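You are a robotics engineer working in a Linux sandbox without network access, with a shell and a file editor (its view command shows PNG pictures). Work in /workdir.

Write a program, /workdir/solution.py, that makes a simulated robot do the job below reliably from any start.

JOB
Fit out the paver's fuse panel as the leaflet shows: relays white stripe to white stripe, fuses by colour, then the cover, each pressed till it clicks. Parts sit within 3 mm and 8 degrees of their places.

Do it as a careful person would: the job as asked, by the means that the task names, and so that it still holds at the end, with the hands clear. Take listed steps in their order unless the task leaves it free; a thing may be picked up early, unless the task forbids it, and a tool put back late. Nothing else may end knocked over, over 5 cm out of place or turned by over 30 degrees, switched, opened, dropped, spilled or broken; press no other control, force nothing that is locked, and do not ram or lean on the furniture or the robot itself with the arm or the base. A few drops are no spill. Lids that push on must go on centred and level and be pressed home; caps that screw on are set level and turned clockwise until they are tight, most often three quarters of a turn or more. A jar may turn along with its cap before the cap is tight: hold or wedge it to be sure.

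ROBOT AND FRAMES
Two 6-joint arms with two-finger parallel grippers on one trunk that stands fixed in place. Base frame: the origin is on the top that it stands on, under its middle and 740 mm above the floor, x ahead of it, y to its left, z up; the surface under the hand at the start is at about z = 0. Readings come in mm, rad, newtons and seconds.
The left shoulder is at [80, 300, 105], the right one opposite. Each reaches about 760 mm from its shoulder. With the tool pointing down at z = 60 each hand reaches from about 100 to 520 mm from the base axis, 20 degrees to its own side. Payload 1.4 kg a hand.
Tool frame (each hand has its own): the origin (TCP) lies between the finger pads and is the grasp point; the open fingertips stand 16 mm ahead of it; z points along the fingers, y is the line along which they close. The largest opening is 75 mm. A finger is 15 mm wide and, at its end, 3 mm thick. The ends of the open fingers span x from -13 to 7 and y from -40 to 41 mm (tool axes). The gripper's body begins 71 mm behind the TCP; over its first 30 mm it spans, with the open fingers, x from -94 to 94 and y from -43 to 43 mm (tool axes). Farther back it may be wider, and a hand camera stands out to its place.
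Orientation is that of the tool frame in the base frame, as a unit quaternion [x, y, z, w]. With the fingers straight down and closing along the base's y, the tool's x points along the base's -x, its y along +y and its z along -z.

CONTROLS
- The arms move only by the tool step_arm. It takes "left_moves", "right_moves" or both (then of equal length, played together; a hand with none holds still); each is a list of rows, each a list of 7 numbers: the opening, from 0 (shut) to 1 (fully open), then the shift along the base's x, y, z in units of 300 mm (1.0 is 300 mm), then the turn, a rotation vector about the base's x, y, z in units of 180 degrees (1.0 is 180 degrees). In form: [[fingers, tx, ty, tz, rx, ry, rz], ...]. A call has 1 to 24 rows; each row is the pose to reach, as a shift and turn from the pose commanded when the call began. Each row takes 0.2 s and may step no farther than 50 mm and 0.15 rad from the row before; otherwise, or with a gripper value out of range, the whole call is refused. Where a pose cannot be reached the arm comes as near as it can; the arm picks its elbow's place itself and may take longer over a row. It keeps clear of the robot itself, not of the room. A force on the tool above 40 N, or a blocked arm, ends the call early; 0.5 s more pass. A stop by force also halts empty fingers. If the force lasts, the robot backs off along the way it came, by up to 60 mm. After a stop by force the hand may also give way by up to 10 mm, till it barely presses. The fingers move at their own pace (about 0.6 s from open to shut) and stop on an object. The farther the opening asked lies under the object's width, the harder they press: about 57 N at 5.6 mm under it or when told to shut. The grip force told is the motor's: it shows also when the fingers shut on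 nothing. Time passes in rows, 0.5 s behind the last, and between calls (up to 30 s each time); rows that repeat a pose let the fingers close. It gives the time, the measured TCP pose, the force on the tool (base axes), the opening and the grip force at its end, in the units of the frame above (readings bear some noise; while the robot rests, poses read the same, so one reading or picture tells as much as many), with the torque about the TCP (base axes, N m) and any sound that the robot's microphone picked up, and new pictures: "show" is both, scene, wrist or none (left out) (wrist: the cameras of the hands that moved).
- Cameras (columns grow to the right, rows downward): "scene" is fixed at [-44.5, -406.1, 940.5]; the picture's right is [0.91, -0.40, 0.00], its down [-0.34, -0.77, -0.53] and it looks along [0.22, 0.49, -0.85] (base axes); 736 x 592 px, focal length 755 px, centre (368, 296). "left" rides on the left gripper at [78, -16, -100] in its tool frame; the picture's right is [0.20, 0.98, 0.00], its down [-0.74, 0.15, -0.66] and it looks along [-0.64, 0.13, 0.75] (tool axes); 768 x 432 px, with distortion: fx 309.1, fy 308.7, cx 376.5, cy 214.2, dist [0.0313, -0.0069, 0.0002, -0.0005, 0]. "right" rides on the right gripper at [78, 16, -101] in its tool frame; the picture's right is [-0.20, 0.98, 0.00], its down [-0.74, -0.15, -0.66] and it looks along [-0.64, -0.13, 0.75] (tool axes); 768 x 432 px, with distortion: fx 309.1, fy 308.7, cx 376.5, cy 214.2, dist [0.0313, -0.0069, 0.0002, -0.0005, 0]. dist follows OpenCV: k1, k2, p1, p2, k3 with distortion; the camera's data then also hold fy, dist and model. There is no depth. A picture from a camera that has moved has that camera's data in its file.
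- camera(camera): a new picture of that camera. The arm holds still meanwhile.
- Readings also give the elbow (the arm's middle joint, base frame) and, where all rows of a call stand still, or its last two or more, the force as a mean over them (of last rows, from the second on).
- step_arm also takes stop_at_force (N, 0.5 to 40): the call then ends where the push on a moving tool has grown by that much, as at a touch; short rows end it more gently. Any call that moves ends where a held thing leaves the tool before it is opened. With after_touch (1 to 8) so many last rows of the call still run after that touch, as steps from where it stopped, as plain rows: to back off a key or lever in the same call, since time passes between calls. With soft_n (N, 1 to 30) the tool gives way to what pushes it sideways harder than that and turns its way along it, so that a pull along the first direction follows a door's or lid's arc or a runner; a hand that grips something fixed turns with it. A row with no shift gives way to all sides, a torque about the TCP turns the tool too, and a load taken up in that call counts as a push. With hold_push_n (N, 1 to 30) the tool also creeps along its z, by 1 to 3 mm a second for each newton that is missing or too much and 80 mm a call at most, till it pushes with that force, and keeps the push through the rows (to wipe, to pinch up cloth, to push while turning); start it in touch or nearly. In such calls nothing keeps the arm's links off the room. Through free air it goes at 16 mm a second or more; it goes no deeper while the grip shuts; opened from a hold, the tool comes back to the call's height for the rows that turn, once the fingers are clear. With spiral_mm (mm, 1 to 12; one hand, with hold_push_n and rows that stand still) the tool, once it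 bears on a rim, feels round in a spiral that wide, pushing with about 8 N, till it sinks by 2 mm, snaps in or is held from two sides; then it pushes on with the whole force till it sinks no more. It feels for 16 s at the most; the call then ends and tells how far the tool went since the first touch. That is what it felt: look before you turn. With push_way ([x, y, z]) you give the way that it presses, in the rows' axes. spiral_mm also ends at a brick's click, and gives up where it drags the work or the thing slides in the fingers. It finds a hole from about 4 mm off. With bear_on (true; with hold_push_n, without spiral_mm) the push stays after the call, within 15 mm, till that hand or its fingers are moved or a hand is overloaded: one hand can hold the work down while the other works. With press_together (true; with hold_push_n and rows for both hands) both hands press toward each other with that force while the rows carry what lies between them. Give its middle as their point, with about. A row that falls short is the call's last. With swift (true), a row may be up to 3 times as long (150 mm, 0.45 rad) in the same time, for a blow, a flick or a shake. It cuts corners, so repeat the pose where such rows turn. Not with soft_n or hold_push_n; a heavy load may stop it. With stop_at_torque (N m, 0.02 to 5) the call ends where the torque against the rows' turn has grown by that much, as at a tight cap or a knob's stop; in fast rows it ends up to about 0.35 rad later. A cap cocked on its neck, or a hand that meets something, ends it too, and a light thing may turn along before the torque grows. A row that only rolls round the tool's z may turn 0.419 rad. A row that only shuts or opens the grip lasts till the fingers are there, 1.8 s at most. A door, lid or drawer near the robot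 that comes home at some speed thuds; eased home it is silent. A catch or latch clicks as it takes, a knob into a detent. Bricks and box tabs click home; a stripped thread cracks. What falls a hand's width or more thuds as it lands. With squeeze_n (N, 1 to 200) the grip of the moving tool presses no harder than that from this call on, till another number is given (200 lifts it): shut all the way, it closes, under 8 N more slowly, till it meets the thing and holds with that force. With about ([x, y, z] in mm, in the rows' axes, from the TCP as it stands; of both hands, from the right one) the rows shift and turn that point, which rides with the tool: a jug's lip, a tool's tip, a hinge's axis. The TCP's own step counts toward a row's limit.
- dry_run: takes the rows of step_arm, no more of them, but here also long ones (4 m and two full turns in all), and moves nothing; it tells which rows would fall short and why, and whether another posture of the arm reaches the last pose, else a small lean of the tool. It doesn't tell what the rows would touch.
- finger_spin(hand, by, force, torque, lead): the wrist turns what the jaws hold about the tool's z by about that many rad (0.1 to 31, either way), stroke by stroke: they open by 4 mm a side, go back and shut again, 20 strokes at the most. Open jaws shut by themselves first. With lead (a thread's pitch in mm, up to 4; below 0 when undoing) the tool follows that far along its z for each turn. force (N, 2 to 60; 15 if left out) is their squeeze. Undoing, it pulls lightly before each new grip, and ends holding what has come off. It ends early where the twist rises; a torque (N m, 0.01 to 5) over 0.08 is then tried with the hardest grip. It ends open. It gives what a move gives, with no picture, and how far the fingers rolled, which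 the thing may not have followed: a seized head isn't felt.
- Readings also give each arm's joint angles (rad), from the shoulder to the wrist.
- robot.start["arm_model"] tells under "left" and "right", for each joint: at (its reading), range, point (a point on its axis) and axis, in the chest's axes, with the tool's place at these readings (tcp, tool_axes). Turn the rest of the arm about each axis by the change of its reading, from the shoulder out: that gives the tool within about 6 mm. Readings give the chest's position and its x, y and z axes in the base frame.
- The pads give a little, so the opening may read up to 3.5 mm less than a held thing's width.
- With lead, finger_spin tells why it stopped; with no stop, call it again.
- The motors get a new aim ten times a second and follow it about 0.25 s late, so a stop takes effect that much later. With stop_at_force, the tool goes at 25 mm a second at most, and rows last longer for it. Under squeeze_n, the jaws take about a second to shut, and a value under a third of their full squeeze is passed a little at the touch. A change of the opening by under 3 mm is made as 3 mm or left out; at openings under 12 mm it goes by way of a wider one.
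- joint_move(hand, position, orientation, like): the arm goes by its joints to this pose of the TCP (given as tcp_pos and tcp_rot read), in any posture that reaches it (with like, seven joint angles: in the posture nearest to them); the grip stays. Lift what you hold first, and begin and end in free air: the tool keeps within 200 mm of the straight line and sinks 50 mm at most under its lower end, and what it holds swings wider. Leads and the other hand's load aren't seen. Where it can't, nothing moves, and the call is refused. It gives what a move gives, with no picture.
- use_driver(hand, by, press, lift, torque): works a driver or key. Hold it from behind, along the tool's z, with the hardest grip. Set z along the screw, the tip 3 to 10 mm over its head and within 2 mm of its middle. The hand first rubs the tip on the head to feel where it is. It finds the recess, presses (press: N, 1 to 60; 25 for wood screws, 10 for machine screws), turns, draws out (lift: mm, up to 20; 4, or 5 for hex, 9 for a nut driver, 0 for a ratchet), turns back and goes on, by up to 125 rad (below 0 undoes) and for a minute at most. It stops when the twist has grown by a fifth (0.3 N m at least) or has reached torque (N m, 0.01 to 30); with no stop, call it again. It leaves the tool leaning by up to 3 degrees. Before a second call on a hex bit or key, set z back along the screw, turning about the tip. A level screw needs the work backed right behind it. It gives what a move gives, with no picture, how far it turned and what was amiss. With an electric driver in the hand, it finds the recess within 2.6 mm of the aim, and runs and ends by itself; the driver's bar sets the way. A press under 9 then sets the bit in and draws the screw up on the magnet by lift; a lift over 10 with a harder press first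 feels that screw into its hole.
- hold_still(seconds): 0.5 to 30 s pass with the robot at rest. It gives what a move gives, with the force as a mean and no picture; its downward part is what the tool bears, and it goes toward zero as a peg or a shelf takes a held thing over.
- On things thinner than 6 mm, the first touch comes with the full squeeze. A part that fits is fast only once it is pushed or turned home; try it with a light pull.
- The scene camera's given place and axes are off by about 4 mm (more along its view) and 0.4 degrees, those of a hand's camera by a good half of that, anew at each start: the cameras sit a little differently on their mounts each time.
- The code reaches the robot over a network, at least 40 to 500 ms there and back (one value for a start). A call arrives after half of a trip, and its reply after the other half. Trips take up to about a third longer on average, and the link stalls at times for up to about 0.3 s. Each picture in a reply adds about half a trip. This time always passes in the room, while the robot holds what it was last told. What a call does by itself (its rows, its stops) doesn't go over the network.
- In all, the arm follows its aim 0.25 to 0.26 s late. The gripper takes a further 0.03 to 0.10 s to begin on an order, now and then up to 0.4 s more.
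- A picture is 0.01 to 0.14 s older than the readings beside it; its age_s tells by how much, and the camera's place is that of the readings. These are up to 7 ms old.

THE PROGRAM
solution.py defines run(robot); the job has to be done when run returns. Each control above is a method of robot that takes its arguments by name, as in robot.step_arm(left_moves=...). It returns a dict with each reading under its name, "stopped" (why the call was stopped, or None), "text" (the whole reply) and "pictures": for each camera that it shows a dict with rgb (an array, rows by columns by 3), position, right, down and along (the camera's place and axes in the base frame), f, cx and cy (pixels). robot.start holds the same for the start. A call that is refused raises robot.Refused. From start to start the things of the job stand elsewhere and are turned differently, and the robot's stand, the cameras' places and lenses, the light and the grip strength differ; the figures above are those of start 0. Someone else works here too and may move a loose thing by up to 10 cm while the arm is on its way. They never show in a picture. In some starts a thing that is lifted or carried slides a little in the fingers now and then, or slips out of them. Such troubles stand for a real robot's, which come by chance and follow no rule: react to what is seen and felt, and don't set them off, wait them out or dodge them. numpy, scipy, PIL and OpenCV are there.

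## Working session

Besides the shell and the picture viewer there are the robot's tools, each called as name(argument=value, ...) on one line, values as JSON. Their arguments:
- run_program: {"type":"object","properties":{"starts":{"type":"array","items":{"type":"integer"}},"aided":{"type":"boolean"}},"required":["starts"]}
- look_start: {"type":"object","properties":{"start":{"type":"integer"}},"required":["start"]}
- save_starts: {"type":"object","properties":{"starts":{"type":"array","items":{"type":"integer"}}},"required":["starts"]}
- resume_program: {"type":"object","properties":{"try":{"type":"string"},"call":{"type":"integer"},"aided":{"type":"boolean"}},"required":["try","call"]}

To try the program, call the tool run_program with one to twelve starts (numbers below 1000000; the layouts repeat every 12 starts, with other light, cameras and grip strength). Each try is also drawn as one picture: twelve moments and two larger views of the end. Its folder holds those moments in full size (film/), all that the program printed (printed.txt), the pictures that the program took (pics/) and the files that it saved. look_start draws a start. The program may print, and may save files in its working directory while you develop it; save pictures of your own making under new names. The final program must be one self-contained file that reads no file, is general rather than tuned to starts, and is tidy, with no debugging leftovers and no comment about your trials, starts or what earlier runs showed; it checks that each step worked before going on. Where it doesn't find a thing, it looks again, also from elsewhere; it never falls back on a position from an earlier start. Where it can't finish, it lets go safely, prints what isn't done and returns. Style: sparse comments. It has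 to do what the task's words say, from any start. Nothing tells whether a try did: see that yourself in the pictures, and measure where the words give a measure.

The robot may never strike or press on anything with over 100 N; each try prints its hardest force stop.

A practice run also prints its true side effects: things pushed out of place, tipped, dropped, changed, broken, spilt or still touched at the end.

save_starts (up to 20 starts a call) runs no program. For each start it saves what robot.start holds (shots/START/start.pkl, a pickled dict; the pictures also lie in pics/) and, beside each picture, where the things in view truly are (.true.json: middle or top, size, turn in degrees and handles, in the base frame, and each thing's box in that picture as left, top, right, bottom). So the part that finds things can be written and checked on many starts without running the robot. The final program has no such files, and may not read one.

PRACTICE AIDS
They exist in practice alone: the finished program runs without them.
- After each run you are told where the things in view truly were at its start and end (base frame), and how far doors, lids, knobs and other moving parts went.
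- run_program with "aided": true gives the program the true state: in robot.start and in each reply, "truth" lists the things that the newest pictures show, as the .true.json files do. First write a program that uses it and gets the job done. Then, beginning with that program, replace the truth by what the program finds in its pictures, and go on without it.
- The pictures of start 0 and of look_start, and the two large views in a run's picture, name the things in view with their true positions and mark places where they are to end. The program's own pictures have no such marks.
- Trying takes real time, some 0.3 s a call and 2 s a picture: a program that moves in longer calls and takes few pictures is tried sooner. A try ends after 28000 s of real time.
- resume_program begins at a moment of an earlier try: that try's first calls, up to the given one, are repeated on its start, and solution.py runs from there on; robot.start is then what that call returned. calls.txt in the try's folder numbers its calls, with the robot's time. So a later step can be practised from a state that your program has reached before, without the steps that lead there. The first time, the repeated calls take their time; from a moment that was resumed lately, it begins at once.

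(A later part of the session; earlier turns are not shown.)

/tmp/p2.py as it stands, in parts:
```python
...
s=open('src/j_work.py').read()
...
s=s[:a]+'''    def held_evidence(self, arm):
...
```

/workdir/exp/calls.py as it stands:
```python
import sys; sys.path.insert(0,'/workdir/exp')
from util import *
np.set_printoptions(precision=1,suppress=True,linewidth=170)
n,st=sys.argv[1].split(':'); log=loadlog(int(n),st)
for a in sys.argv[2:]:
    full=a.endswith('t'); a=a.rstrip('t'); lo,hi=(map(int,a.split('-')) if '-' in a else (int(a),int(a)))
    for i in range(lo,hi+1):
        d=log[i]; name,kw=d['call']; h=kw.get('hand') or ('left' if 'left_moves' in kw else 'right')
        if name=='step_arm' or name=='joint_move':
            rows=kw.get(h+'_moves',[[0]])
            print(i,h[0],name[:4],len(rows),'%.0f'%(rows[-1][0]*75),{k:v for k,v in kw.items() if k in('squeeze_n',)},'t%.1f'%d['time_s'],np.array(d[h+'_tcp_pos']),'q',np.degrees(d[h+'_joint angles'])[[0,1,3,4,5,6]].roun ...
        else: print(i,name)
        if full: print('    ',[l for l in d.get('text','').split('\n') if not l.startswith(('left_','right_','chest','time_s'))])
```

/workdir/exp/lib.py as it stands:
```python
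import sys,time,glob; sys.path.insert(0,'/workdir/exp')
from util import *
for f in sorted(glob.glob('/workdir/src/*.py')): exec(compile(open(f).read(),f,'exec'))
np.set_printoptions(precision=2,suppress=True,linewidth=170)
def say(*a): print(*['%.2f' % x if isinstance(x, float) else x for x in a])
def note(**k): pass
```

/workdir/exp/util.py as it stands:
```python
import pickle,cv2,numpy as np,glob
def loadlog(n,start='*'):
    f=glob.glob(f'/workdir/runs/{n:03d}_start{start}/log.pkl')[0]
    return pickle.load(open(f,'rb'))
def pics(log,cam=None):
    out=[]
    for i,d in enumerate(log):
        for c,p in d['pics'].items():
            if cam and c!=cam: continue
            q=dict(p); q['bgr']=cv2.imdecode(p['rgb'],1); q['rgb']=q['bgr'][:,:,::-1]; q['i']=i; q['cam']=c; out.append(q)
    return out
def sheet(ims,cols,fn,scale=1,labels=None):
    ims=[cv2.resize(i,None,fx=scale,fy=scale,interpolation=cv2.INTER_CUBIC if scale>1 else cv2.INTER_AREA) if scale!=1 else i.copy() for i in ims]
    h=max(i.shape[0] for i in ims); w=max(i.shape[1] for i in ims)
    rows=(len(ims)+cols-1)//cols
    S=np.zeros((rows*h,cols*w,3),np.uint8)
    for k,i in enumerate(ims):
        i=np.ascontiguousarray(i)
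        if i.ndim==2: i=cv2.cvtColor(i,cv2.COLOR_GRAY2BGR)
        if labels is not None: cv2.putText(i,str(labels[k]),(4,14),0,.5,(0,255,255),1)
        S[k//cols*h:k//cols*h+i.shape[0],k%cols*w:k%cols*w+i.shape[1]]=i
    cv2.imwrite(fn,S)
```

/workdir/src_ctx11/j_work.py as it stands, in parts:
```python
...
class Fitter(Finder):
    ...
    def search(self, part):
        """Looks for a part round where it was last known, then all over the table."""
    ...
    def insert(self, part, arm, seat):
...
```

run_program(starts=[165,177,158,161,164,156,157,159,163,167])

```text
start 165: the program ran to its end; ended at 1598 s after 834 calls; force stops 0; side effects: none; picture: runs/028_start165/film.png
truly, at the start (base frame, mm): orange fuse middle [258.0, -118.0, 10.0], turned 94.0 degrees; yellow fuse middle [130.0, -11.0, 4.0], turned -96.0 degrees; blue fuse middle [244.0, -361.0, 4.0], turned -54.0 degrees; green fuse middle [83.0, -107.0, 4.0], turned 48.0 degrees; red fuse middle [325.0, -270.0, 4.0], turned 43.0 degrees; brown relay middle [223.0, 53.0, 14.0], turned 148.0 degrees; grey relay middle [222.0, 156.0, 14.0], turned 133.0 degrees; fuse panel cover middle [455.0, 311.0, 18.0], turned 87.0 degrees; fuse panel leaflet middle [526.0, -85.0, 133.0], turned -87.0 degrees; terminals box middle [665.0, -480.0, 30.0], turned -95.0 degrees; contact cleaner can middle [665.0, 500.0, 99.0], turned -70.0 degrees
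truly, at the end (base frame, mm): fuse panel cover middle [330.0, 0.0, 46.0], turned 90.0 degrees
The panel is fitted out.

calls 835 pics 118 cpu 121

start 177: the program ran to its end; ended at 1631 s after 829 calls; force stops 0; side effects: none; picture: runs/028_start177/film.png
truly, at the start (base frame, mm): orange fuse middle [258.0, -118.0, 10.0], turned 94.0 degrees; yellow fuse middle [130.0, -11.0, 4.0], turned -96.0 degrees; green fuse middle [68.0, -72.0, 4.0], turned -78.0 degrees; blue fuse middle [244.0, -361.0, 4.0], turned -54.0 degrees; green fuse middle [83.0, -107.0, 4.0], turned 48.0 degrees; red fuse middle [325.0, -270.0, 4.0], turned 43.0 degrees; grey relay middle [267.0, 222.0, 14.0], turned -76.0 degrees; brown relay middle [223.0, 53.0, 14.0], turned 148.0 degrees; grey relay middle [222.0, 156.0, 14.0], turned 133.0 degrees; fuse panel cover middle [455.0, 311.0, 18.0], turned 87.0 degrees; fuse panel leaflet middle [526.0, -85.0, 133.0], turned -87.0 degrees; terminals box middle [665.0, -480.0, 30.0], turned -95.0 degrees; contact cleaner can middle [665.0, 500.0, 99.0], turned -70.0 degrees
truly, at the end (base frame, mm): orange fuse middle [330.0, -15.0, 41.0], turned -90.0 degrees; yellow fuse middle [330.0, -34.0, 41.0], turned -90.0 degrees; green fuse middle [329.0, -91.0, 41.0], turned -90.0 degrees; blue fuse middle [329.0, -72.0, 41.0], turned -90.0 degrees; green fuse middle [329.0, -53.0, 41.0], turned 90.0 degrees; red fuse middle [330.0, -110.0, 41.0], turned -90.0 degrees; brown relay middle [330.0, 59.0, 35.0], turned -90.0 degrees; grey relay middle [330.0, 19.0, 35.0], turned -90.0 degrees; fuse panel cover middle [330.0, 0.0, 46.0], turned 90.0 degrees
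The panel is fitted out.

calls 830 pics 123 cpu 95

start 158: the program ran to its end; ended at 1730 s after 873 calls; force stops 1, the hardest at 40 N; side effects: none; picture: runs/028_start158/film.png
truly, at the start (base frame, mm): orange fuse middle [215.0, -106.0, 22.0], turned -90.0 degrees; yellow fuse middle [255.0, -65.0, 4.0], turned -101.0 degrees; green fuse middle [103.0, -62.0, 4.0], turned 96.0 degrees; blue fuse middle [27.0, -175.0, 4.0], turned 49.0 degrees; green fuse middle [303.0, -222.0, 4.0], turned 35.0 degrees; red fuse middle [143.0, -172.0, 4.0], turned -84.0 degrees; grey relay middle [176.0, 208.0, 14.0], turned -14.0 degrees; brown relay middle [141.0, -8.0, 14.0], turned -2.0 degrees; grey relay middle [237.0, 142.0, 14.0], turned -165.0 degrees; fuse panel cover middle [393.0, 310.0, 18.0], turned -28.0 degrees; fuse panel leaflet middle [535.0, -32.0, 133.0], turned -110.0 degrees; contact cleaner can middle [665.0, 550.0, 99.0], turned -70.0 degrees; terminals box middle [665.0, -430.0, 30.0], turned -95.0 degrees
truly, at the end (base frame, mm): fuse panel cover middle [330.0, 50.0, 46.0], turned -90.0 degrees
The panel is fitted out.

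calls 874 pics 129 cpu 115

start 161: the program ran to its end; ended at 1178 s after 715 calls; force stops 0; side effects: none; picture: runs/028_start161/film.png
truly, at the start (base frame, mm): yellow fuse middle [324.0, -338.0, 4.0], turned -103.0 degrees; green fuse middle [387.0, -363.0, 4.0], turned 179.0 degrees; blue fuse middle [570.0, -290.0, 4.0], turned 74.0 degrees; green fuse middle [443.0, -458.0, 4.0], turned 29.0 degrees; red fuse middle [541.0, -355.0, 4.0], turned 41.0 degrees; grey relay middle [172.0, -49.0, 14.0], turned 13.0 degrees; brown relay middle [331.0, -226.0, 14.0], turned 128.0 degrees; grey relay middle [214.0, -178.0, 14.0], turned -76.0 degrees; fuse panel cover middle [293.0, 143.0, 18.0], turned -28.0 degrees; contact cleaner can middle [293.0, 435.0, 99.0], turned -25.0 degrees; fuse panel leaflet middle [605.0, -63.0, 133.0], turned -49.0 degrees
truly, at the end (base frame, mm): grey relay middle [340.0, -86.0, 35.0], turned -44.0 degrees; brown relay middle [369.0, -114.0, 35.0], turned -45.0 degrees; fuse panel cover middle [410.0, -156.0, 46.0], turned 135.0 degrees; contact cleaner can middle [293.0, 435.0, 99.0], turned -25.0 degrees
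The panel is fitted out.

calls 716 pics 109 cpu 65

start 164: the program ran to its end; ended at 2887 s after 1286 calls; force stops 0; side effects: none; picture: runs/028_start164/film.png
truly, at the start (base frame, mm): orange fuse middle [145.0, -91.0, 4.0], turned 70.0 degrees; yellow fuse middle [149.0, 60.0, 4.0], turned -170.0 degrees; green fuse middle [261.0, -51.0, 9.0], turned 136.0 degrees; blue fuse middle [317.0, -184.0, 4.0], turned -155.0 degrees; green fuse middle [258.0, -115.0, 4.0], turned -172.0 degrees; red fuse middle [133.0, -171.0, 4.0], turned 46.0 degrees; grey relay middle [232.0, 192.0, 14.0], turned -99.0 degrees; brown relay middle [215.0, 104.0, 14.0], turned -92.0 degrees; grey relay middle [150.0, 207.0, 14.0], turned 37.0 degrees; fuse panel cover middle [241.0, 354.0, 18.0], turned 143.0 degrees; fuse panel leaflet middle [541.0, 17.0, 133.0], turned -93.0 degrees; terminals box middle [665.0, -430.0, 30.0], turned -95.0 degrees; contact cleaner can middle [665.0, 550.0, 99.0], turned -70.0 degrees
truly, at the end (base frame, mm): orange fuse middle [330.0, 35.0, 41.0], turned 90.0 degrees; yellow fuse middle [443.0, -51.0, 17.0], turned -3.0 degrees; green fuse middle [330.0, -41.0, 41.0], turned -90.0 degrees; blue fuse middle [330.0, -22.0, 41.0], turned -90.0 degrees; green fuse middle [329.0, -3.0, 41.0], turned -90.0 degrees; red fuse middle [330.0, -60.0, 41.0], turned 90.0 degrees; grey relay middle [330.0, 149.0, 35.0], turned -90.0 degrees; brown relay middle [330.0, 109.0, 35.0], turned -90.0 degrees; grey relay middle [330.0, 69.0, 35.0], turned -89.0 degrees; fuse panel cover middle [241.0, 354.0, 18.0], turned 143.0 degrees
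Not fitted: yellow fuse, cover

calls 1287 pics 241 cpu 311

start 156: the program ran to its end; ended at 1412 s after 822 calls; force stops 0; side effects: none; picture: runs/028_start156/film.png
truly, at the start (base frame, mm): orange fuse middle [333.0, -101.0, 4.0], turned 75.0 degrees; yellow fuse middle [88.0, 98.0, 4.0], turned 103.0 degrees; green fuse middle [171.0, 84.0, 4.0], turned 107.0 degrees; blue fuse middle [198.0, -138.0, 22.0], turned 61.0 degrees; green fuse middle [81.0, 10.0, 4.0], turned -13.0 degrees; red fuse middle [124.0, -186.0, 4.0], turned 117.0 degrees; grey relay middle [232.0, 326.0, 14.0], turned -12.0 degrees; grey relay middle [135.0, 174.0, 14.0], turned 84.0 degrees; fuse panel cover middle [240.0, 436.0, 18.0], turned 8.0 degrees; terminals box middle [665.0, -330.0, 30.0], turned -95.0 degrees; fuse panel leaflet middle [534.0, -21.0, 133.0], turned -96.0 degrees; contact cleaner can middle [665.0, 650.0, 99.0], turned -70.0 degrees
truly, at the end (base frame, mm): fuse panel cover middle [330.0, 150.0, 46.0], turned -90.0 degrees
The panel is fitted out.

calls 823 pics 110 cpu 92

start 157: the program ran to its end; ended at 1512 s after 845 calls; force stops 0; side effects: none; picture: runs/028_start157/film.png
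truly, at the start (base frame, mm): orange fuse middle [383.0, -180.0, 4.0], turned -166.0 degrees; yellow fuse middle [142.0, -49.0, 4.0], turned -50.0 degrees; green fuse middle [256.0, -83.0, 4.0], turned -177.0 degrees; blue fuse middle [314.0, -337.0, 4.0], turned -130.0 degrees; green fuse middle [147.0, -157.0, 4.0], turned 161.0 degrees; red fuse middle [176.0, -267.0, 4.0], turned 89.0 degrees; grey relay middle [183.0, 190.0, 14.0], turned -57.0 degrees; brown relay middle [77.0, 54.0, 14.0], turned 61.0 degrees; grey relay middle [187.0, 57.0, 14.0], turned -147.0 degrees; fuse panel cover middle [387.0, 391.0, 18.0], turned 58.0 degrees; terminals box middle [665.0, -430.0, 30.0], turned -95.0 degrees; fuse panel leaflet middle [578.0, 20.0, 133.0], turned -84.0 degrees; contact cleaner can middle [665.0, 550.0, 99.0], turned -70.0 degrees
truly, at the end (base frame, mm): fuse panel cover middle [330.0, 50.0, 46.0], turned -90.0 degrees
The panel is fitted out.

calls 846 pics 114 cpu 79

start 159: the program ran to its end; ended at 1141 s after 738 calls; force stops 0; side effects: none; picture: runs/028_start159/film.png
truly, at the start (base frame, mm): orange fuse middle [134.0, 233.0, 4.0], turned 19.0 degrees; yellow fuse middle [211.0, 270.0, 4.0], turned -102.0 degrees; green fuse middle [272.0, 122.0, 4.0], turned 47.0 degrees; blue fuse middle [87.0, 165.0, 4.0], turned -175.0 degrees; green fuse middle [216.0, 25.0, 4.0], turned -143.0 degrees; red fuse middle [296.0, -35.0, 4.0], turned -105.0 degrees; grey relay middle [346.0, 442.0, 14.0], turned 118.0 degrees; brown relay middle [294.0, 322.0, 14.0], turned 5.0 degrees; grey relay middle [416.0, 317.0, 14.0], turned 38.0 degrees; fuse panel cover middle [631.0, 313.0, 18.0], turned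 -46.0 degrees; terminals box middle [308.0, -421.0, 30.0], turned -140.0 degrees; fuse panel leaflet middle [571.0, -21.0, 133.0], turned -134.0 degrees
truly, at the end (base frame, mm): fuse panel cover middle [410.0, 156.0, 46.0], turned -135.0 degrees
The panel is fitted out.

calls 739 pics 114 cpu 87

start 163: the program ran to its end; ended at 1178 s after 776 calls; force stops 0; side effects: none; picture: runs/028_start163/film.png
truly, at the start (base frame, mm): orange fuse middle [336.0, -168.0, 4.0], turned -81.0 degrees; yellow fuse middle [261.0, -44.0, 8.0], turned 156.0 degrees; green fuse middle [97.0, 3.0, 4.0], turned 55.0 degrees; green fuse middle [138.0, -109.0, 4.0], turned -12.0 degrees; red fuse middle [287.0, -222.0, 4.0], turned 173.0 degrees; grey relay middle [151.0, 182.0, 14.0], turned -132.0 degrees; brown relay middle [133.0, 80.0, 14.0], turned 147.0 degrees; grey relay middle [214.0, 141.0, 14.0], turned 139.0 degrees; fuse panel cover middle [322.0, 383.0, 18.0], turned -50.0 degrees; fuse panel leaflet middle [551.0, 57.0, 133.0], turned -91.0 degrees; terminals box middle [665.0, -430.0, 30.0], turned -95.0 degrees; contact cleaner can middle [665.0, 550.0, 99.0], turned -70.0 degrees
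truly, at the end (base frame, mm): fuse panel cover middle [330.0, 50.0, 46.0], turned -90.0 degrees
The panel is fitted out.

calls 777 pics 111 cpu 70

start 167: the program ran to its end; ended at 1280 s after 799 calls; force stops 2, the hardest at 40 N; side effects: none; picture: runs/028_start167/film.png
truly, at the start (base frame, mm): orange fuse middle [291.0, -277.0, 4.0], turned 110.0 degrees; yellow fuse middle [102.0, -147.0, 4.0], turned 165.0 degrees; green fuse middle [215.0, -168.0, 22.0], turned -90.0 degrees; blue fuse middle [325.0, -387.0, 4.0], turned -156.0 degrees; green fuse middle [143.0, -248.0, 4.0], turned 26.0 degrees; red fuse middle [130.0, -372.0, 4.0], turned -137.0 degrees; grey relay middle [106.0, 80.0, 14.0], turned -121.0 degrees; brown relay middle [219.0, -22.0, 14.0], turned 114.0 degrees; grey relay middle [114.0, -55.0, 14.0], turned -52.0 degrees; fuse panel cover middle [259.0, 236.0, 18.0], turned 177.0 degrees; fuse panel leaflet middle [525.0, -165.0, 133.0], turned -100.0 degrees; contact cleaner can middle [665.0, 450.0, 99.0], turned -70.0 degrees; terminals box middle [665.0, -530.0, 30.0], turned -95.0 degrees
truly, at the end (base frame, mm): orange fuse middle [329.0, -65.0, 41.0], turned -90.0 degrees; yellow fuse middle [330.0, -84.0, 41.0], turned -90.0 degrees; green fuse middle [330.0, -141.0, 41.0], turned -90.0 degrees; blue fuse middle [329.0, -122.0, 41.0], turned -90.0 degrees; green fuse middle [329.0, -103.0, 41.0], turned -90.0 degrees; red fuse middle [329.0, -160.0, 41.0], turned -90.0 degrees; grey relay middle [330.0, -31.0, 35.0], turned -90.0 degrees; brown relay middle [330.0, 9.0, 36.0], turned -90.0 degrees; grey relay middle [330.0, 49.0, 36.0], turned -90.0 degrees; fuse panel cover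 middle [330.0, -50.0, 46.0], turned 90.0 degrees
The panel is fitted out.

calls 800 pics 114 cpu 87
```

```bash
cd /workdir; grep -nE "^==|inserted False|pressed|STOPPED|REFUSED|^[a-zA-Z]|== " runs/028_start164/say.txt | cut -c1-170 | tail -120
```

```text
44:[82] == grey relay take left 4.92 [-96. 153.  24.] tilt 0 t=200
55:[94] == grey relay set_down left 4.84 [-116.  128.   26.] tilt 1 t=247
61:[105] == grey relay take left 3.19 [-117.  127.   20.] tilt 45 t=269
65:[109] == grey relay take left 3.16 [-123.  126.   20.] tilt 45 t=277
76:[128] == grey relay set_down left 2.60 [ 68. 346.  37.] tilt 46 t=300
82:[135] == grey relay set_down left 2.59 [ 67. 349.  38.] tilt 43 t=315
87:[144] == grey relay take left 0.54 [ 70. 340.  39.] tilt 0 t=331
98:[159] == grey relay insert left 0.12 [ -0. 100.  58.] tilt 0 t=357
112:[187] == brown relay take left 2.88 [-114.   71.   20.] tilt 45 t=403
123:[202] == brown relay set_down left 2.44 [-135.  105.   40.] tilt 46 t=425
129:[209] == brown relay set_down left 2.45 [-133.  107.   42.] tilt 44 t=440
135:[218] == brown relay take left 0.55 [-142.  100.   39.] tilt 0 t=457
146:[232] == brown relay insert left 0.31 [-0. 60. 57.] tilt 1 t=478
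161:[253] == grey relay take left 5.20 [-185.  153.   23.] tilt 30 t=515
172:[270] == grey relay set_down left 4.79 [-110.  129.   24.] tilt 28 t=540
177:[285] == grey relay take left 3.32 [-116.  120.   22.] tilt 40 t=561
190:[299] == grey relay set_down left 2.36 [-114.   47.   38.] tilt 49 t=586
195:[318] == grey relay take left 0.67 [-108.   39.   39.] tilt 0 t=614
200:[322] == grey relay take left 0.90 [-108.   40.   39.] tilt 0 t=622
213:[336] == grey relay insert left 0.97 [-2. 19. 54.] tilt 2 t=645
225:[346] == grey relay insert left 0.58 [-2. 18. 57.] tilt 5 t=665
233:[353] == grey relay insert left 0.85 [-2. 18. 56.] tilt 1 t=676
250:[379] == orange fuse take left 0.68 [-189. -153.   17.] tilt 0 t=720
261:[391] == orange fuse pivot left 0.49 [46. -0. 52.] tilt 50 t=742
271:[405] == orange fuse insert left 0.05 [ 0. -7. 67.] tilt 14 t=772
284:[426] == yellow fuse take right 0.57 [-168.   13.   17.] tilt 0 t=103
295:[445] == yellow fuse pivot right 0.55 [  46. -100.   54.] tilt 45 t=847
301:  [456] STOPPED stopped in row 1 (right hand): the held thing left the tool; the commanded pose is now the measured one
302:yellow fuse: the right arm stopped: stopped in row 1 (right hand): the held thing left the tool; the commanded pose is now the measured one
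345:yellow fuse: it is nowhere to be seen
353:[585] == yellow fuse drag left 0.60 [101. -95.  38.] tilt 11 t=1207
365:[601] == yellow fuse drag right 10.01 [  99. -142.   34.] tilt 24 t=1139
373:[615] == yellow fuse drag right 0.46 [102. -93.  39.] tilt 5 t=1285
395:[632] == yellow fuse drag left 0.61 [ 100. -106.   38.] tilt 14 t=1264
406:[652] == yellow fuse drag right 0.49 [ 103. -103.   39.] tilt 5 t=1356
417:[674] == yellow fuse drag right 2.75 [100. -95.  45.] tilt 7 t=1451
429:[682] == yellow fuse drag right 0.47 [102. -96.  39.] tilt 7 t=1481
440:yellow fuse: there is no way to bring it to its place
441:[697] == green fuse take left 2.98 [ -65. -164.   17.] tilt 0 t=1413
452:[716] == green fuse set_down left 2.16 [-141.   12.   20.] tilt 1 t=1572
458:[727] == green fuse take right 0.50 [-139.   18.   17.] tilt 0 t=1542
470:[746] == green fuse pivot right 0.49 [  46. -100.   56.] tilt 46 t=1633
479:[756] == green fuse insert right 0.04 [  0. -60.  69.] tilt 14 t=1658
492:[779] == blue fuse take right 0.54 [  -1. -228.   17.] tilt 0 t=1696
505:[793] == blue fuse pivot right 0.54 [  46. -100.   54.] tilt 45 t=1720
514:[804] == blue fuse insert right 0.06 [ -0. -83.  66.] tilt 20 t=1745
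529:[824] == green fuse take left 6.33 [-69. -97.  23.] tilt 15 t=1604
540:[841] == green fuse set_down left 2.20 [-131.    6.   24.] tilt 6 t=1824
545:[851] == green fuse take right 0.54 [-139.   18.   17.] tilt 0 t=1798
558:[868] == green fuse pivot right 0.48 [  46. -100.   55.] tilt 45 t=1879
567:[880] == green fuse insert right 0.04 [ -0. -99.  69.] tilt 12 t=1907
581:[902] == red fuse take left 2.94 [-203. -228.   18.] tilt 30 t=1853
592:[935] == red fuse pivot left 1.63 [52. 25. 47.] tilt 55 t=1994
601:[950] == red fuse pivot left 0.96 [ 53. 100.  63.] tilt 3 t=2025
610:[963] == red fuse set_down left 2.88 [-260. -140.   33.] tilt 45 t=2051
615:[976] == red fuse take right 1.62 [-270. -149.   17.] tilt 0 t=1955
619:[986] == red fuse take right 2.14 [-267. -148.   18.] tilt 15 t=2099
630:[1007] == red fuse pivot right 0.77 [  45. -100.   53.] tilt 55 t=2125
639:[1019] == red fuse insert right 0.04 [  -0. -120.   69.] tilt 15 t=2153
665:[1042] == yellow fuse drag right 0.51 [105. -94.  40.] tilt 8 t=2197
675:[1058] == yellow fuse drag right 0.53 [106. -92.  39.] tilt 9 t=2245
685:[1072] == yellow fuse drag left 0.61 [ 101. -102.   38.] tilt 16 t=2085
726:[1154] == yellow fuse drag left 0.68 [102. -96.  39.] tilt 18 t=2501
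734:[1166] == yellow fuse drag left 0.67 [103. -96.  38.] tilt 18 t=2544
738:yellow fuse: it shows too badly from there
742:[1177] == yellow fuse drag right 0.64 [ 104. -112.   39.] tilt 10 t=2441
752:[1197] == yellow fuse drag right 0.69 [ 101. -103.   40.] tilt 9 t=2634
788:[1268] == yellow fuse drag left 0.67 [ 101. -106.   38.] tilt 14 t=2824
803:Not fitted: yellow fuse, cover
```

View /workdir/runs/028_start164/film.png

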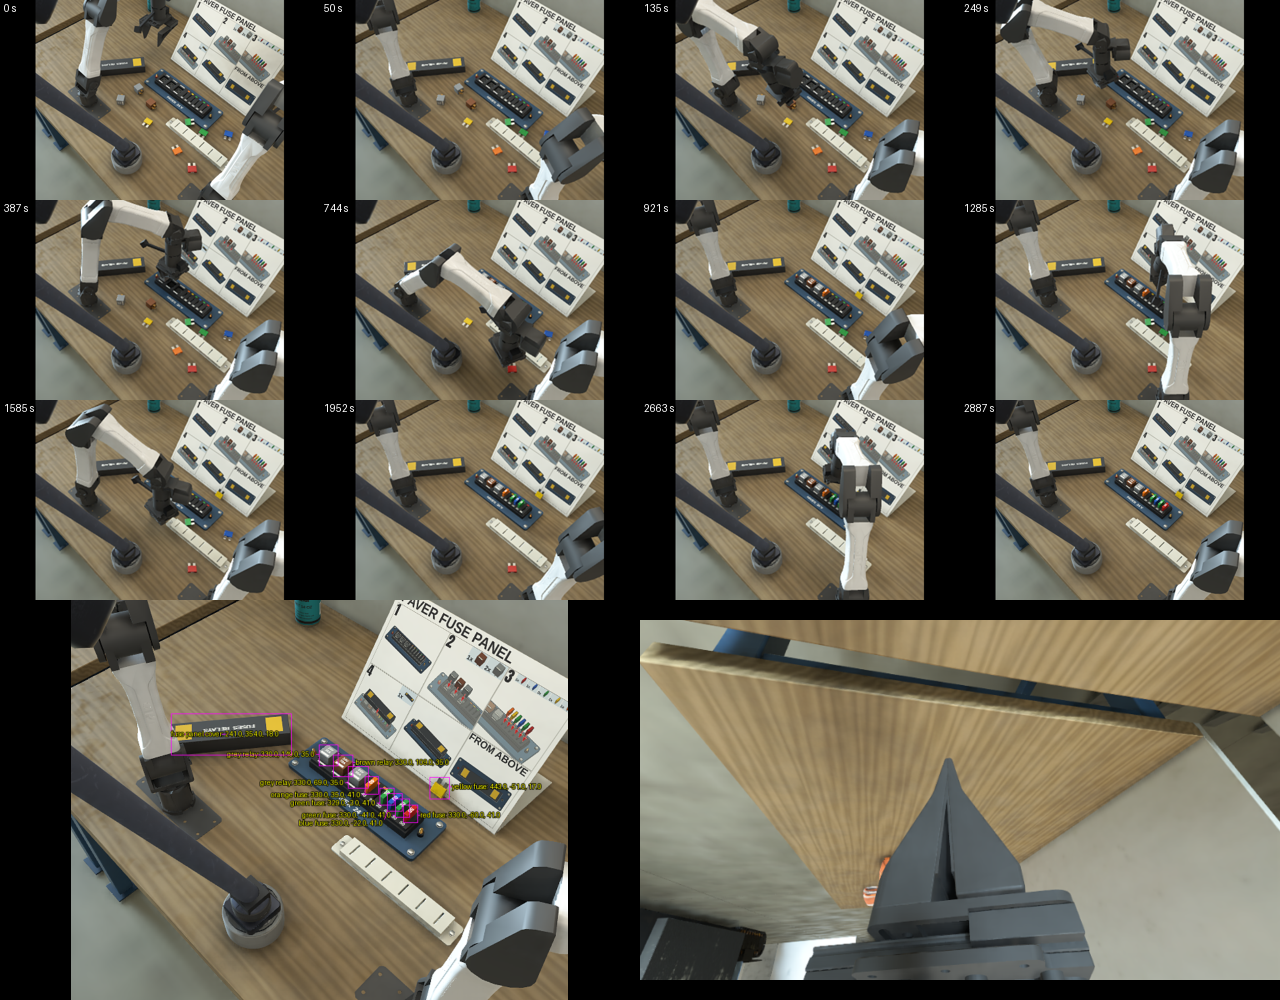

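```bash
cd /workdir; sed -n 284,440p runs/028_start164/say.txt | cut -c1-190
```

```text
[426] == yellow fuse take right 0.57 [-168.   13.   17.] tilt 0 t=103
[435]   reset [ 0.09  1.2   0.57 -0.79  1.1   0.69]
[436]   way round 335.93 [336. 336. 225.]
[436] recheck yellow fuse 0.96 [0.85 1.   1.  ] 
[438]   down 26 [ 0.87 -0.01 -1.23  0.09 -0.07 -0.03]
[440]   down 13 [-1.03 -0.85 -0.38 -0.18  0.09 -0.02]
[443]   down 0 [-0.38 -1.06 -0.33 -0.19 -0.07 -0.18]
[444] gripped 28.10 28.60
[445]   way round 348.66 [349. 349. 248.]
[445]   way round 348.66 [349. 349. 248.]
[445] measure yellow fuse 1.46 lean 87 [-4.6 -0.2 12.7] 0.90 
[445] == yellow fuse pivot right 0.55 [  46. -100.   54.] tilt 45 t=847
[448]   reset [-0.47 -1.58  0.81 -1.    1.44 -0.75]
[449] track yellow fuse 0.26 lean 88 [-4.7 -0.  12.9] 0.74 
[452]   down 12 [ 1.34 -1.42  0.62 -0.12 -0.26  0.14]
[453]   down 0 [ 0.95  0.64  0.93  0.11 -0.18  0.  ]
[455]   pivoted [-0.31  2.13  2.74  0.75 -2.67 -0.44] 5.50
  [456] STOPPED stopped in row 1 (right hand): the held thing left the tool; the commanded pose is now the measured one
yellow fuse: the right arm stopped: stopped in row 1 (right hand): the held thing left the tool; the commanded pose is now the measured one
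[463] sight right reach 1.72 [ 0.64 -0.15  0.29 -0.14  0.29  0.01]
[473] sight right reach 1.52 [-0.11 -0.09 -0.12  0.03 -0.07  0.03]
[487] sight right reach 1.87 [-0.1   0.09  1.07 -0.26 -0.01  0.06]
[503] sight left reach 1.16 [ 1.04  0.76  0.21 -0.12 -0.17 -0.06]
[519] sight left reach 0.97 [ 0.25  0.09  0.62 -0.11  0.18 -0.19]
[519] views 17 uncovered 59 of 871
[519]   try yellow fuse [ 104. -108.   14.] 1.72
[519]   fit yellow fuse [ 107.33 -100.38   10.68] [-0.57  0.03 -0.82] 4 0.63 1.00
[519]   try yellow fuse [ 88. -92.  26.] 0.95
[519]   fit yellow fuse [ 107.57 -100.16   10.37] [-0.55  0.04 -0.84] 4 0.58 0.93
[519]   try yellow fuse [ 16. -32.  40.] 0.82
[519]   fit yellow fuse [ 22.85 -36.87  36.55] [-0.01  0.95 -0.32] 4 0.22 0.24
[519]   try yellow fuse [ 68. -80.  40.] 0.55
[519]   fit yellow fuse [ 86.83 -94.99  30.53] [ 0.63 -0.31 -0.71] 3 0.25 0.64
[519]   try yellow fuse [-12. 264.  40.] 0.34
[519]   fit yellow fuse [ -5.27 254.83  33.17] [0.58 0.76 0.31] 4 0.34 0.86
[519]   try yellow fuse [-16. 232.  40.] 0.33
[519]   fit yellow fuse [-18.69 237.43  31.42] [-0.61 -0.79  0.12] 4 0.38 0.86
[519]   try yellow fuse [-156.  376.   40.] 0.31
[519]   fit yellow fuse [-155.86  369.96   37.49] [ 0.6   0.8  -0.01] 4 0.39 0.83
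[519]   try yellow fuse [-164.  344.   40.] 0.31
[519]   fit yellow fuse [-168.62  353.55   37.24] [-0.6 -0.8  0. ] 4 0.39 0.82
[519]   try yellow fuse [  88. -124.   40.] 0.27
[519]   fit yellow fuse [ 102.54 -103.84   21.14] [ 0.08 -0.98 -0.16] 4 0.28 0.89
[519]   try yellow fuse [  4. 248.  40.] 0.23
[519]   fit yellow fuse [ -4.56 249.71  33.54] [ 0.79 -0.6   0.09] 4 0.36 0.86
[519]   try yellow fuse [  88. -160.   40.] 0.20
[519]   fit yellow fuse [  86.93 -163.91   38.04] [-0.31  0.83  0.47] 3 0.25 0.12
[519]   try yellow fuse [-208.  372.    4.] 0.17
[519]   fit yellow fuse [-195.14  368.14    2.9 ] [-0.64 -0.77  0.01] 4 0.22 0.54
[519]   try yellow fuse [-184.  392.    4.] 0.17
[519]   fit yellow fuse [-173.26  374.35   13.39] [ 0.78 -0.62 -0.01] 4 0.27 0.82
[519]   try yellow fuse [-176.  364.   40.] 0.17
[519]   fit yellow fuse [-168.62  353.55   37.23] [-0.6 -0.8  0. ] 4 0.38 0.82
[519]   try yellow fuse [   0. -144.   14.] 0.17
[519]   fit yellow fuse [   5.71 -137.39   11.2 ] [-0.93 -0.36  0.13] 4 0.15 0.08
[519]   try yellow fuse [-32. 248.  40.] 0.10
[519]   fit yellow fuse [-23.38 245.27  30.19] [-0.79  0.6  -0.12] 4 0.38 0.86
[519]   try yellow fuse [-144.  356.   40.] 0.06
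[519]   fit yellow fuse [-154.55  364.91   39.9 ] [ 0.73 -0.55 -0.41] 4 0.37 0.83
[519]   try yellow fuse [-196.  352.    4.] 0.06
[519]   fit yellow fuse [-183.55  364.69   10.06] [ 0.72 -0.56 -0.42] 4 0.25 0.66
yellow fuse: it is nowhere to be seen
[541] sight right reach 1.34 [ 0.84 -0.38 -0.45  0.09  0.17 -0.1 ]
[549] sight right reach 2.08 [-0.05  0.81 -0.9   0.05  0.08  0.06]
[551] sight right reach 1.63 [ 0.4  -0.6  -1.52  0.38 -0.   -0.  ]
[585] sight left reach 1.07 [ 0.18 -1.61 -1.48 -0.52 -0.13  0.2 ]
[585] views 19 uncovered 62 of 871
[585]   try yellow fuse [ 104. -104.   14.] 1.77
[585]   fit yellow fuse [ 107.36 -100.     10.87] [-0.57  0.05 -0.82] 4 0.63 1.00
[585] == yellow fuse drag left 0.60 [101. -95.  38.] tilt 11 t=1207
[590]   reset [-0.23  1.19 -0.94 -0.79  0.78  0.45]
[591] sight left reach 0.76 [ 0.05 -0.25  0.66 -0.02 -0.11  0.04]
[591]   way round 243.11 [245. 245. 243.]
[591] recheck yellow fuse 0.93 [0.72 0.96 1.  ] 
[593]   down 20 [ 0.75  0.38  2.1  -0.03 -0.28  0.08]
[594]   down 6 [ 0.14 -0.28 -2.37  0.38  0.26  0.03]
[596]   dragged [-28.61  48.62 -10.26   0.01   0.01  -0.  ] [-27.5   47.63   0.  ] [7.3, -8.1, 0.2]
[599] sight left reach 0.63 [-0.11 -0.18  0.37  0.1  -0.11 -0.03]
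[601] sight left reach 0.55 [ 0.08 -0.03  0.29 -0.14 -0.08 -0.07]
[601]   try yellow fuse [108. -92.  14.] 2.89
[601]   fit yellow fuse [108.18 -99.8   11.14] [-0.48  0.06 -0.88] 2 0.59 1.00
[601] == yellow fuse drag right 10.01 [  99. -142.   34.] tilt 24 t=1139
[610]   reset [ 0.25  1.12  1.12 -1.37 -1.02 -0.89]
[611]   way round 238.97 [288. 288. 239.]
[611] recheck yellow fuse 25.14 [0.71 1.   1.  ] 
[613] sight right reach 1.23 [-0.53 -0.27 -0.72  0.22  0.05 -0.11]
[615] sight right reach 1.02 [-0.16  0.67 -0.06  0.06  0.16  0.07]
[615]   try yellow fuse [ 108. -108.   14.] 3.51
[615]   fit yellow fuse [ 108.94 -100.9    11.94] [-0.51  0.02 -0.86] 2 0.65 1.00
[615] == yellow fuse drag right 0.46 [102. -93.  39.] tilt 5 t=1285
[618]   reset [-0.54  1.18 -0.92  0.8   0.83 -0.97]
[619] sight right reach 0.97 [-0.4  -0.48  0.27  0.1  -0.1   0.  ]
[619]   way round 250.79 [251. 251. 247.]
[619] recheck yellow fuse 1.01 [0.76 0.98 1.  ] 
[621]   down 20 [-0.79  0.14 -1.68 -0.01 -0.19 -0.13]
[623]   down 6 [ 0.15  0.06 -0.16 -0.1  -0.06  0.04]
[625]   dragged [-27.27  48.65  -0.57   0.01  -0.     0.  ] [-27.5   47.63   0.  ] [-9.3, -10.1, -3.2]
[628] sight right reach 0.81 [-0.2   0.5  -0.32  0.2   0.03  0.05]
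[630]   try yellow fuse [108. -92.  14.] 3.03
[630]   fit yellow fuse [ 109.26 -100.44   11.07] [-0.53  0.03 -0.85] 2 0.63 1.00
[630]   try yellow fuse [  96. -112.   40.] 1.19
[630]   fit yellow fuse [ 109.27 -100.57   10.3 ] [-0.48  0.02 -0.88] 2 0.64 1.00
[630]   try yellow fuse [ 92. -76.  40.] 0.87
[630]   fit yellow fuse [108.06 -98.93  13.95] [-0.43 -0.07 -0.9 ] 2 0.38 1.00
[630]   try yellow fuse [ 24. -40.  40.] 0.47
[630]   fit yellow fuse [ 26.64 -32.92  32.63] [-0.06  0.98 -0.18] 2 0.29 0.05
[630]   try yellow fuse [  -4. -148.   14.] 0.09
[630]   fit yellow fuse [   2.47 -150.45   14.79] [ 0.   -0.89 -0.46] 2 0.22 0.13
[632] sight right reach 1.06 [ 0.25 -0.09  0.01  0.05 -0.06 -0.02]
[632]   try yellow fuse [108. -92.  14.] 2.92
[632]   fit yellow fuse [ 109.11 -100.5    11.39] [-0.54  0.02 -0.84] 3 0.68 1.00
[632] == yellow fuse drag left 0.61 [ 100. -106.   38.] tilt 14 t=1264
[641]   reset [ 0.49  1.59 -1.04 -0.31  1.02 -0.9 ]
[642] sight left reach 0.66 [ 0.17  0.17  0.55 -0.06 -0.12  0.01]
[642]   way round 246.59 [252. 252. 247.]
[642] recheck yellow fuse 0.73 [0.7 1.  1. ] 
[644]   down 20 [-0.49  0.32 -2.82  0.02  0.62 -0.14]
[645]   down 6 [0.08 1.28 0.07 0.23 0.42 0.02]
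[647]   dragged [-29.73  47.12 -10.63   0.01   0.01  -0.  ] [-27.5   47.63   0.  ] [6.6, -9.6, 0.4]
[650] sight left reach 0.51 [-0.08  0.28 -0.06 -0.09  0.04  0.09]
[652]   try yellow fuse [108. -92.  14.] 2.90
[652]   fit yellow fuse [ 108.84 -100.52   11.47] [-0.54  0.04 -0.84] 2 0.69 1.00
[652] == yellow fuse drag right 0.49 [ 103. -103.   39.] tilt 5 t=1356
[661]   reset [ 0.2   1.65 -1.94 -0.39  0.25 -0.87]
[662] sight right reach 0.79 [ 0.04 -0.36  0.3   0.02 -0.12 -0.07]
[662]   way round 240.02 [241. 241. 240.]
[662] recheck yellow fuse 1.51 [0.69 0.99 1.  ] 
[665]   down 20 [-1.06 -1.06 -3.83 -0.3   0.6  -0.05]
[667]   down 6 [ 1.04  0.92 -1.11  0.1  -0.26 -0.39]
[669]   dragged [-27.26  47.86  -0.71   0.01  -0.     0.  ] [-27.5   47.63   0.  ] [-8.5, -10.3, -1.7]
[672] sight right reach 0.72 [ 0.38  0.11  0.47 -0.02 -0.19  0.05]
[674]   try yellow fuse [100. -92.  14.] 2.91
[674]   fit yellow fuse [ 107.18 -100.47   12.28] [-0.87  0.11 -0.49] 2 0.76 1.00
[674] == yellow fuse drag right 2.75 [100. -95.  45.] tilt 7 t=1451
[677]   reset [-0.42  1.36  0.96  0.83  1.32 -0.83]
[678] sight right reach 0.68 [-0.38 -0.03  0.    0.02  0.04  0.02]
[678]   way round 146.93 [147. 147. 147.]
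[678] recheck yellow fuse 7.63 [0.3  0.87 1.  ] 
[680] sight right reach 0.67 [ 0.05  0.08  0.12  0.05 -0.07  0.01]
[682]   try yellow fuse [ 108. -108.   14.] 3.50
[682]   fit yellow fuse [ 109.09 -100.84   11.15] [ 0.   -0.18 -0.98] 2 0.41 1.00
[682]   try yellow fuse [ 108. -132.   40.] 1.23
[682]   fit yellow fuse [ 109.7  -125.61   42.39] [ 0.35  0.92 -0.16] 2 0.29 0.47
[682]   try yellow fuse [ 80. -88.  26.] 1.17
[682]   fit yellow fuse [ 108.89 -100.4    11.71] [-0.53  0.03 -0.85] 2 0.72 1.00
[682] == yellow fuse drag right 0.47 [102. -96.  39.] tilt 7 t=1481
[685]   reset [-0.59  1.72 -1.64  1.11 -1.11 -1.05]
[686] sight right reach 0.62 [ 0.12 -0.36  0.14  0.12 -0.07 -0.08]
[686]   way round 238.63 [248. 248. 239.]
[686] recheck yellow fuse 1.31 [0.63 1.   1.  ] 
[688]   down 20 [ 0.32 -0.91  2.45  0.29 -0.14  0.08]
[690]   down 6 [-0.75  0.08 -2.26  0.01  0.36 -0.17]
[692]   dragged [-26.91  47.86  -1.79   0.01  -0.     0.  ] [-27.5   47.63   0.  ] [-9.4, -10.8, -2.0]
[697] sight right reach 0.59 [-0.34 -0.06  0.19 -0.07  0.12 -0.05]
[697]   try yellow fuse [108. -92.  14.] 2.73
[697]   fit yellow fuse [ 107.92 -100.08   12.67] [-0.69  0.07 -0.72] 2 0.75 1.00
yellow fuse: there is no way to bring it to its place
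```

```bash
cd /workdir; python exp/calls.py 28:164 448-460 | cut -c1-260; cat exp/show.py | head -40; cat exp/st.py
```

```text
448 r join 1 0 {} t854.3 [380.8 -52.1  96.1] q [ 47.   8. 109.  29. 122.  36.] F [3.8 7.7 1.9] w 28.1 51.1  
449 r step 1 0 {} t855.5 [380.8 -52.3  96.1] q [ 47.   8. 109.  29. 122.  36.] F [4.3 7.4 1.2] w 28.1 50.7  
450 r step 5 0 {} t857.8 [378.6 -49.   68.8] q [ 47.  10. 114.  22. 122.  36.] F [ 1.8 -1.   3.8] w 28.1 50.5  
451 r step 2 0 {} t859.1 [378. -52.  64.] q [ 47.  10. 116.  21. 122.  36.] F [1.7 2.8 3.7] w 28.1 50.4  
452 r step 2 0 {} t860.5 [379.5 -51.5  65.9] q [ 47.  10. 115.  21. 122.  35.] F [-3.5 -4.9 -3. ] w 28.1 51.4  
453 r step 3 0 {} t862.1 [379.3 -49.2  54.3] q [ 48.  11. 116.  19. 122.  36.] F [1.1 1.2 4. ] w 28.1 51.1  
454 r step 4 0 {'squeeze_n': 2} t863.8 [379.6 -48.6  54. ] q [ 48.  11. 116.  18. 122.  36.] F [ 0.8 -0.5  3.2] w 28.9 6.1  
455 r step 23 0 {} t869.4 [359.5 -50.6  73.2] q [37. 34. 72. 72. 91. 35.] F [-9.  -5.9 -2.8] w 29.1 5.5  
456 r step 4 0 {'squeeze_n': 200} t870.8 [352.  -52.9  74.7] q [37. 34. 72. 74. 90. 35.] F [-0.7 -0.4  0. ] w 0.0 35.3  stopped in row 1 (right hand): the held thing left the tool; the commanded pose is now the measured one
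457 r step 4 0 {'squeeze_n': 200} t872.5 [352.  -52.9  74.8] q [37. 34. 72. 74. 90. 35.] F [-0.8  0.3  0.2] w 0.0 35.3  
458 r step 6 0 {} t874.7 [352.7 -57.3 118.7] q [36. 34. 62. 85. 90. 35.] F [-9.9 -5.5 -4.8] w 0.0 35.1  
459 r join 1 0 {} t878.0 [353.6 -57.1 119.9] q [36. 34. 61. 85. 90. 35.] F [-8.3 -5.1 -3.5] w 0.0 35.7  
460 dry_run
exec(open('/workdir/exp/v5.py').read())
def logview(log,i):
    d=log[i]; c=[c for c in d['pics'] if c!='scene'][0]; p=d['pics'][c]
    v=View(dict(p,rgb=cv2.imdecode(p['rgb'],1)[:,:,::-1])); v.cam=c; v.pose=d['notes'].get('pose'); v.i=i; v.width=d.get(c+'_width'); v.q=d['notes'].get('q')
    return v
SH={'fuse':FUSE,'relay':RELAY,'cover':COVER}
if sys.argv[0].endswith('show.py'):
    n,st=sys.argv[1].split(':'); log=loadlog(int(n),st); ims=[];lab=[]
    for a in sys.argv[2:]:
        full=a.endswith('f'); i=int(a.rstrip('f'))
        while not log[i]['pics']: i+=1
        v=logview(log,i); fit=log[i]['notes'].get('fit')
        if full: ims.append(cv2.resize(v.rgb[:,:,::-1],(640,360)))
        elif fit and v.pose is not None:
            s=SH[fit[0].split()[-1]]; ims.append(draw(v,s,fit[1],130 if s is not COVER else 420,2 if s is not COVER else 260/420))
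        else: ims.append(cv2.resize(v.rgb[130:300,290:460,::-1],(260,260)))
        lab.append(i)
    sheet(ims,2 if full else 5,'v/a.png',1,lab)
exec(open('/workdir/exp/lib.py').read())
def load_state(fn='/tmp/st62.pkl'):
    s=pickle.load(open(fn,'rb')); b=Fitter.__new__(Fitter); b.stand,b.fixtures,b.unseen=s['stand'],s['fixtures'],s['unseen']; b.views=[]; b.rng=np.random.default_rng(1)
    b.parts=[Part(RELAY,*p) for p in zip(SOCKET_COLOURS,SOCKET_Y)]+[Part(FUSE,*p) for p in zip(SLOT_COLOURS,SLOT_Y)]+[Part(COVER,'dark')]
    for p,q in zip(b.parts,s['poses']): p.pose=q
    b.arms=[]
    for d in s['arms']:
        a=Arm.__new__(Arm); a.__dict__.update(d); a.q=a.aim=a.home; b.arms.append(a)
    return b
```

```bash
cd /workdir; cat > exp/q1.py <<'E'
import re,glob,numpy as np,sys
sys.path.insert(0,'exp')
exec(open('/workdir/exp/lib.py').read())
rows=[]
for f in sorted(glob.glob('runs/02[4578]_*/say.txt')):
    L=open(f).read().split('\n')
    log=None
    for k,l in enumerate(L):
        m=re.match(r'\[(\d+)\]   pivoted \[(.*)\] (.*)',l)
        if m:
            if log is None: log=loadlog(int(f[5:8]),f.split('start')[1].split('/')[0])
            i=int(m.group(1))
            pre=[x for x in L[k-8:k] if 'track' in x or 'measure' in x][-1]
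            post=[x for x in L[k+1:k+5] if 'measure' in x or 'STOPPED' in x][:1]
            side='left' if 'pivot left' in [x for x in L[:k] if '==' in x][-1] else 'right'
            g=lambda s:[float(re.search(r'lean (-?\d+)',s).group(1))]+[float(v) for v in re.search(r'\[([^\]]*)\]',s[6:]).group(1).split()]
            w=[log[j].get(side+'_width',np.nan) for j in (i-2,i-1,i,i+1)]
            rows.append((f[5:18],i,g(pre),g(post[0]) if post and 'measure' in post[0] else [np.nan]*4,w,float(m.group(3)),[float(v) for v in m.group(2).split()]))
pickle.dump(rows,open('/tmp/piv.pkl','wb'))
A=np.array([r[2]+r[3]+r[4]+[r[5]]+r[6] for r in rows]); print(len(A))
np.set_printoptions(precision=1,suppress=True,linewidth=200)
print('pre lean x y z | post lean x y z | w w w w | F | gap')
for p in (1,5,25,50,75,95,99): print(p,np.nanpercentile(A,p,axis=0))
for k in np.argsort(-np.nan_to_num(A[:,7],nan=99))[:14]: print(rows[k][0],rows[k][1],A[k])
print()
for k in np.argsort(-A[:,10])[:8]: print(rows[k][0],rows[k][1],A[k])
E
python exp/q1.py
```

```text
Traceback (most recent call last):
  File "/workdir/exp/q1.py", line 18, in <module>
    rows.append((f[5:18],i,g(pre),g(post[0]) if post and 'measure' in post[0] else [np.nan]*4,w,float(m.group(3)),[float(v) for v in m.group(2).split()]))
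                                  ~^^^^^^^^^
  File "/workdir/exp/q1.py", line 16, in <lambda>
    g=lambda s:[float(re.search(r'lean (-?\d+)',s).group(1))]+[float(v) for v in re.search(r'\[([^\]]*)\]',s[6:]).group(1).split()]
                      ^^^^^^^^^^^^^^^^^^^^^^^^^^^^^^^^^^
AttributeError: 'NoneType' object has no attribute 'group'
```

```bash
cd /workdir; sed -i "s/if 'measure' in x or 'STOPPED' in x\]/if 'measure ' in x or 'STOPPED' in x]/; s/if post and 'measure' in post\[0\]/if post and 'measure ' in post[0]/" exp/q1.py; python exp/q1.py
```

```text
239
pre lean x y z | post lean x y z | w w w w | F | gap
1 [59.1 -7.2 -0.4 11.   2.7 -7.3 -0.5  9.5 27.9 28.6 28.8 27.9  3.7 -7.3 -3.3 -0.7 -1.2 -4.  -0.6]
5 [64.  -5.5 -0.2 11.6  9.  -6.4 -0.3 10.4 27.9 28.7 28.9 27.9  4.1 -3.1 -3.   0.5 -1.  -3.4 -0.5]
25 [87.5 -4.5  0.  12.5 13.  -5.2  0.  11.4 28.  28.8 29.  28.   4.7 -0.7 -1.   1.5 -0.3 -3.  -0.4]
50 [89.  -4.1  0.1 13.3 15.  -4.5  0.1 12.  28.1 28.8 29.1 28.1  5.2  0.6  1.2  2.   0.3 -2.7 -0.1]
75 [90.  -3.5  0.2 14.5 17.  -3.8  0.3 12.8 28.3 28.9 29.1 28.1  5.5  1.7  2.2  2.6  0.9 -2.4  0.2]
95 [106.1  -2.2   0.4  16.1  28.8  -2.8   0.5  13.9  28.9  29.   29.2  28.2   6.2   3.9   3.1   3.7   1.2  -1.7   0.5]
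99 [118.   -0.    0.6  17.9  68.1  -2.3   0.7  15.5  28.9  29.1  29.3  28.3   6.6   6.6   3.7   4.3   1.3  -0.9   0.6]
028_start164/ 455 [88.  -4.7 -0.  12.9  nan  nan  nan  nan 28.1 28.9 29.1  0.   5.5 -0.3  2.1  2.7  0.8 -2.7 -0.4]
028_start165/ 675 [118.   -1.3  -0.1  17.9  88.   -2.8   0.2  16.4  28.9   nan  28.9  28.1   4.9  -7.4  -0.3   1.2   0.2  -0.9  -0.1]
027_start132/ 774 [117.   -0.5   0.2  14.6  70.   -3.1   0.   16.   28.8   nan  29.1  27.9   4.6   7.5  -0.8   0.8   0.   -4.3   0.4]
024_start96/s 697 [103.   -3.    0.   13.4  70.   -5.2  -0.2  15.6  28.7   nan  29.   28.    5.1   6.6  -0.9   1.   -0.1  -4.1   0.1]
027_start140/ 683 [118.    0.7  -0.1  17.4  11.   -3.9   0.   15.4  28.   28.8  29.   28.    4.5  -2.9  -2.5   0.6  -0.7  -1.9   0.1]
027_start136/ 797 [118.    0.3   0.1  17.8  13.   -4.8   0.5  15.   28.8   nan  29.2  28.1   5.5  -2.2  -0.2  -0.1  -0.3  -2.2  -0. ]
027_start132/ 785 [69.  -3.4  0.  15.9  6.  -3.2  0.3 14.9 27.9 28.8 29.1 27.9  4.7 -0.9 -0.9  1.5 -0.8 -2.4  0.5]
025_start129/ 541 [119.    0.5  -0.1  17.7  14.   -4.2   0.1  14.8  28.1  28.8  29.   28.1   4.4  -2.2  -3.2   1.2  -0.6  -2.1   0.4]
027_start133/ 707 [61.  -7.2  0.3 18.   1.  -7.2  0.2 14.8 28.2 28.9 28.9 28.2  4.6 -4.8  1.3  0.7  0.5 -1.2 -0. ]
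024_start105/ 529 [106.   -2.1   0.5  18.1  13.   -5.4   0.2  14.7  27.9  28.8  28.8  27.9   4.3  -3.2  -2.5   1.2  -0.8  -1.6   0.5]
028_start164/ 948 [118.   -1.5   0.3  16.5  45.   -4.8   0.2  14.5  28.1  28.9  29.1  28.1   4.8   3.4  -2.3   2.5  -0.6  -3.3   0.4]
028_start159/ 536 [89.  -1.4  0.6 14.8  9.  -3.1  0.3 14.3 28.  28.8 28.8 28.   4.7 -1.5  0.8  1.8  0.3 -2.5  0. ]
025_start123/ 512 [97.  -5.   0.2 15.9 64.  -5.1  0.1 14.2 28.8  nan 28.8 28.   4.7 -8.5  1.6  2.   0.1 -0.8  0.1]
027_start135/ 584 [80.  -4.2  0.2 15.  10.  -3.8  0.4 13.9 27.9 28.9 28.9 27.9  5.1 -1.2  0.8  1.6 -0.  -2.3 -0. ]

024_start102/ 814 [89.  -3.1  0.3 12.1 14.  -2.   0.2 11.9 28.1 28.9 29.3 28.1  5.5  3.4 -2.6  1.6 -1.2 -3.2  0.8]
024_start102/ 858 [88.  -4.2  0.2 12.6 12.  -3.6  0.2 11.5 28.1 28.9 29.3 28.1  4.5 -0.1 -2.7  2.5 -1.  -2.7  0.6]
024_start102/ 703 [89.  -3.1  0.1 12.3 14.  -2.8  0.3 11.5 28.9  nan 29.3 28.1  4.4  1.6 -0.1  1.9 -0.3 -3.   0.1]
024_start98/s 1103 [88.  -3.6  0.2 13.5 15.  -3.4  0.4 12.1 28.3 28.8 29.3 28.3  5.5  3.1  2.7  3.7  1.2 -3.  -0.5]
024_start98/s 697 [88.  -6.   0.1 10.9 21.  -6.5  0.5  8.6 28.3 29.  29.3 28.3  6.2  0.1 -1.4  3.4 -0.9 -2.7  0.6]
024_start100/ 663 [89.  -4.3  0.2 13.1 20.  -4.8  0.4 11.5 28.9  nan 29.2 28.1  5.6  2.1 -1.3  1.5 -0.1 -3.2  0. ]
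024_start100/ 748 [88.  -4.2 -0.1 11.6 18.  -4.4  0.1 10.  28.9  nan 29.2 28.1  5.2  1.  -1.   2.  -0.4 -2.8  0.1]
024_start100/ 556 [87.  -4.4  0.3 13.3 21.  -4.7  0.2 12.4 28.9  nan 29.2 28.1  5.6  2.3 -0.5  1.3 -0.5 -3.3  0. ]
```

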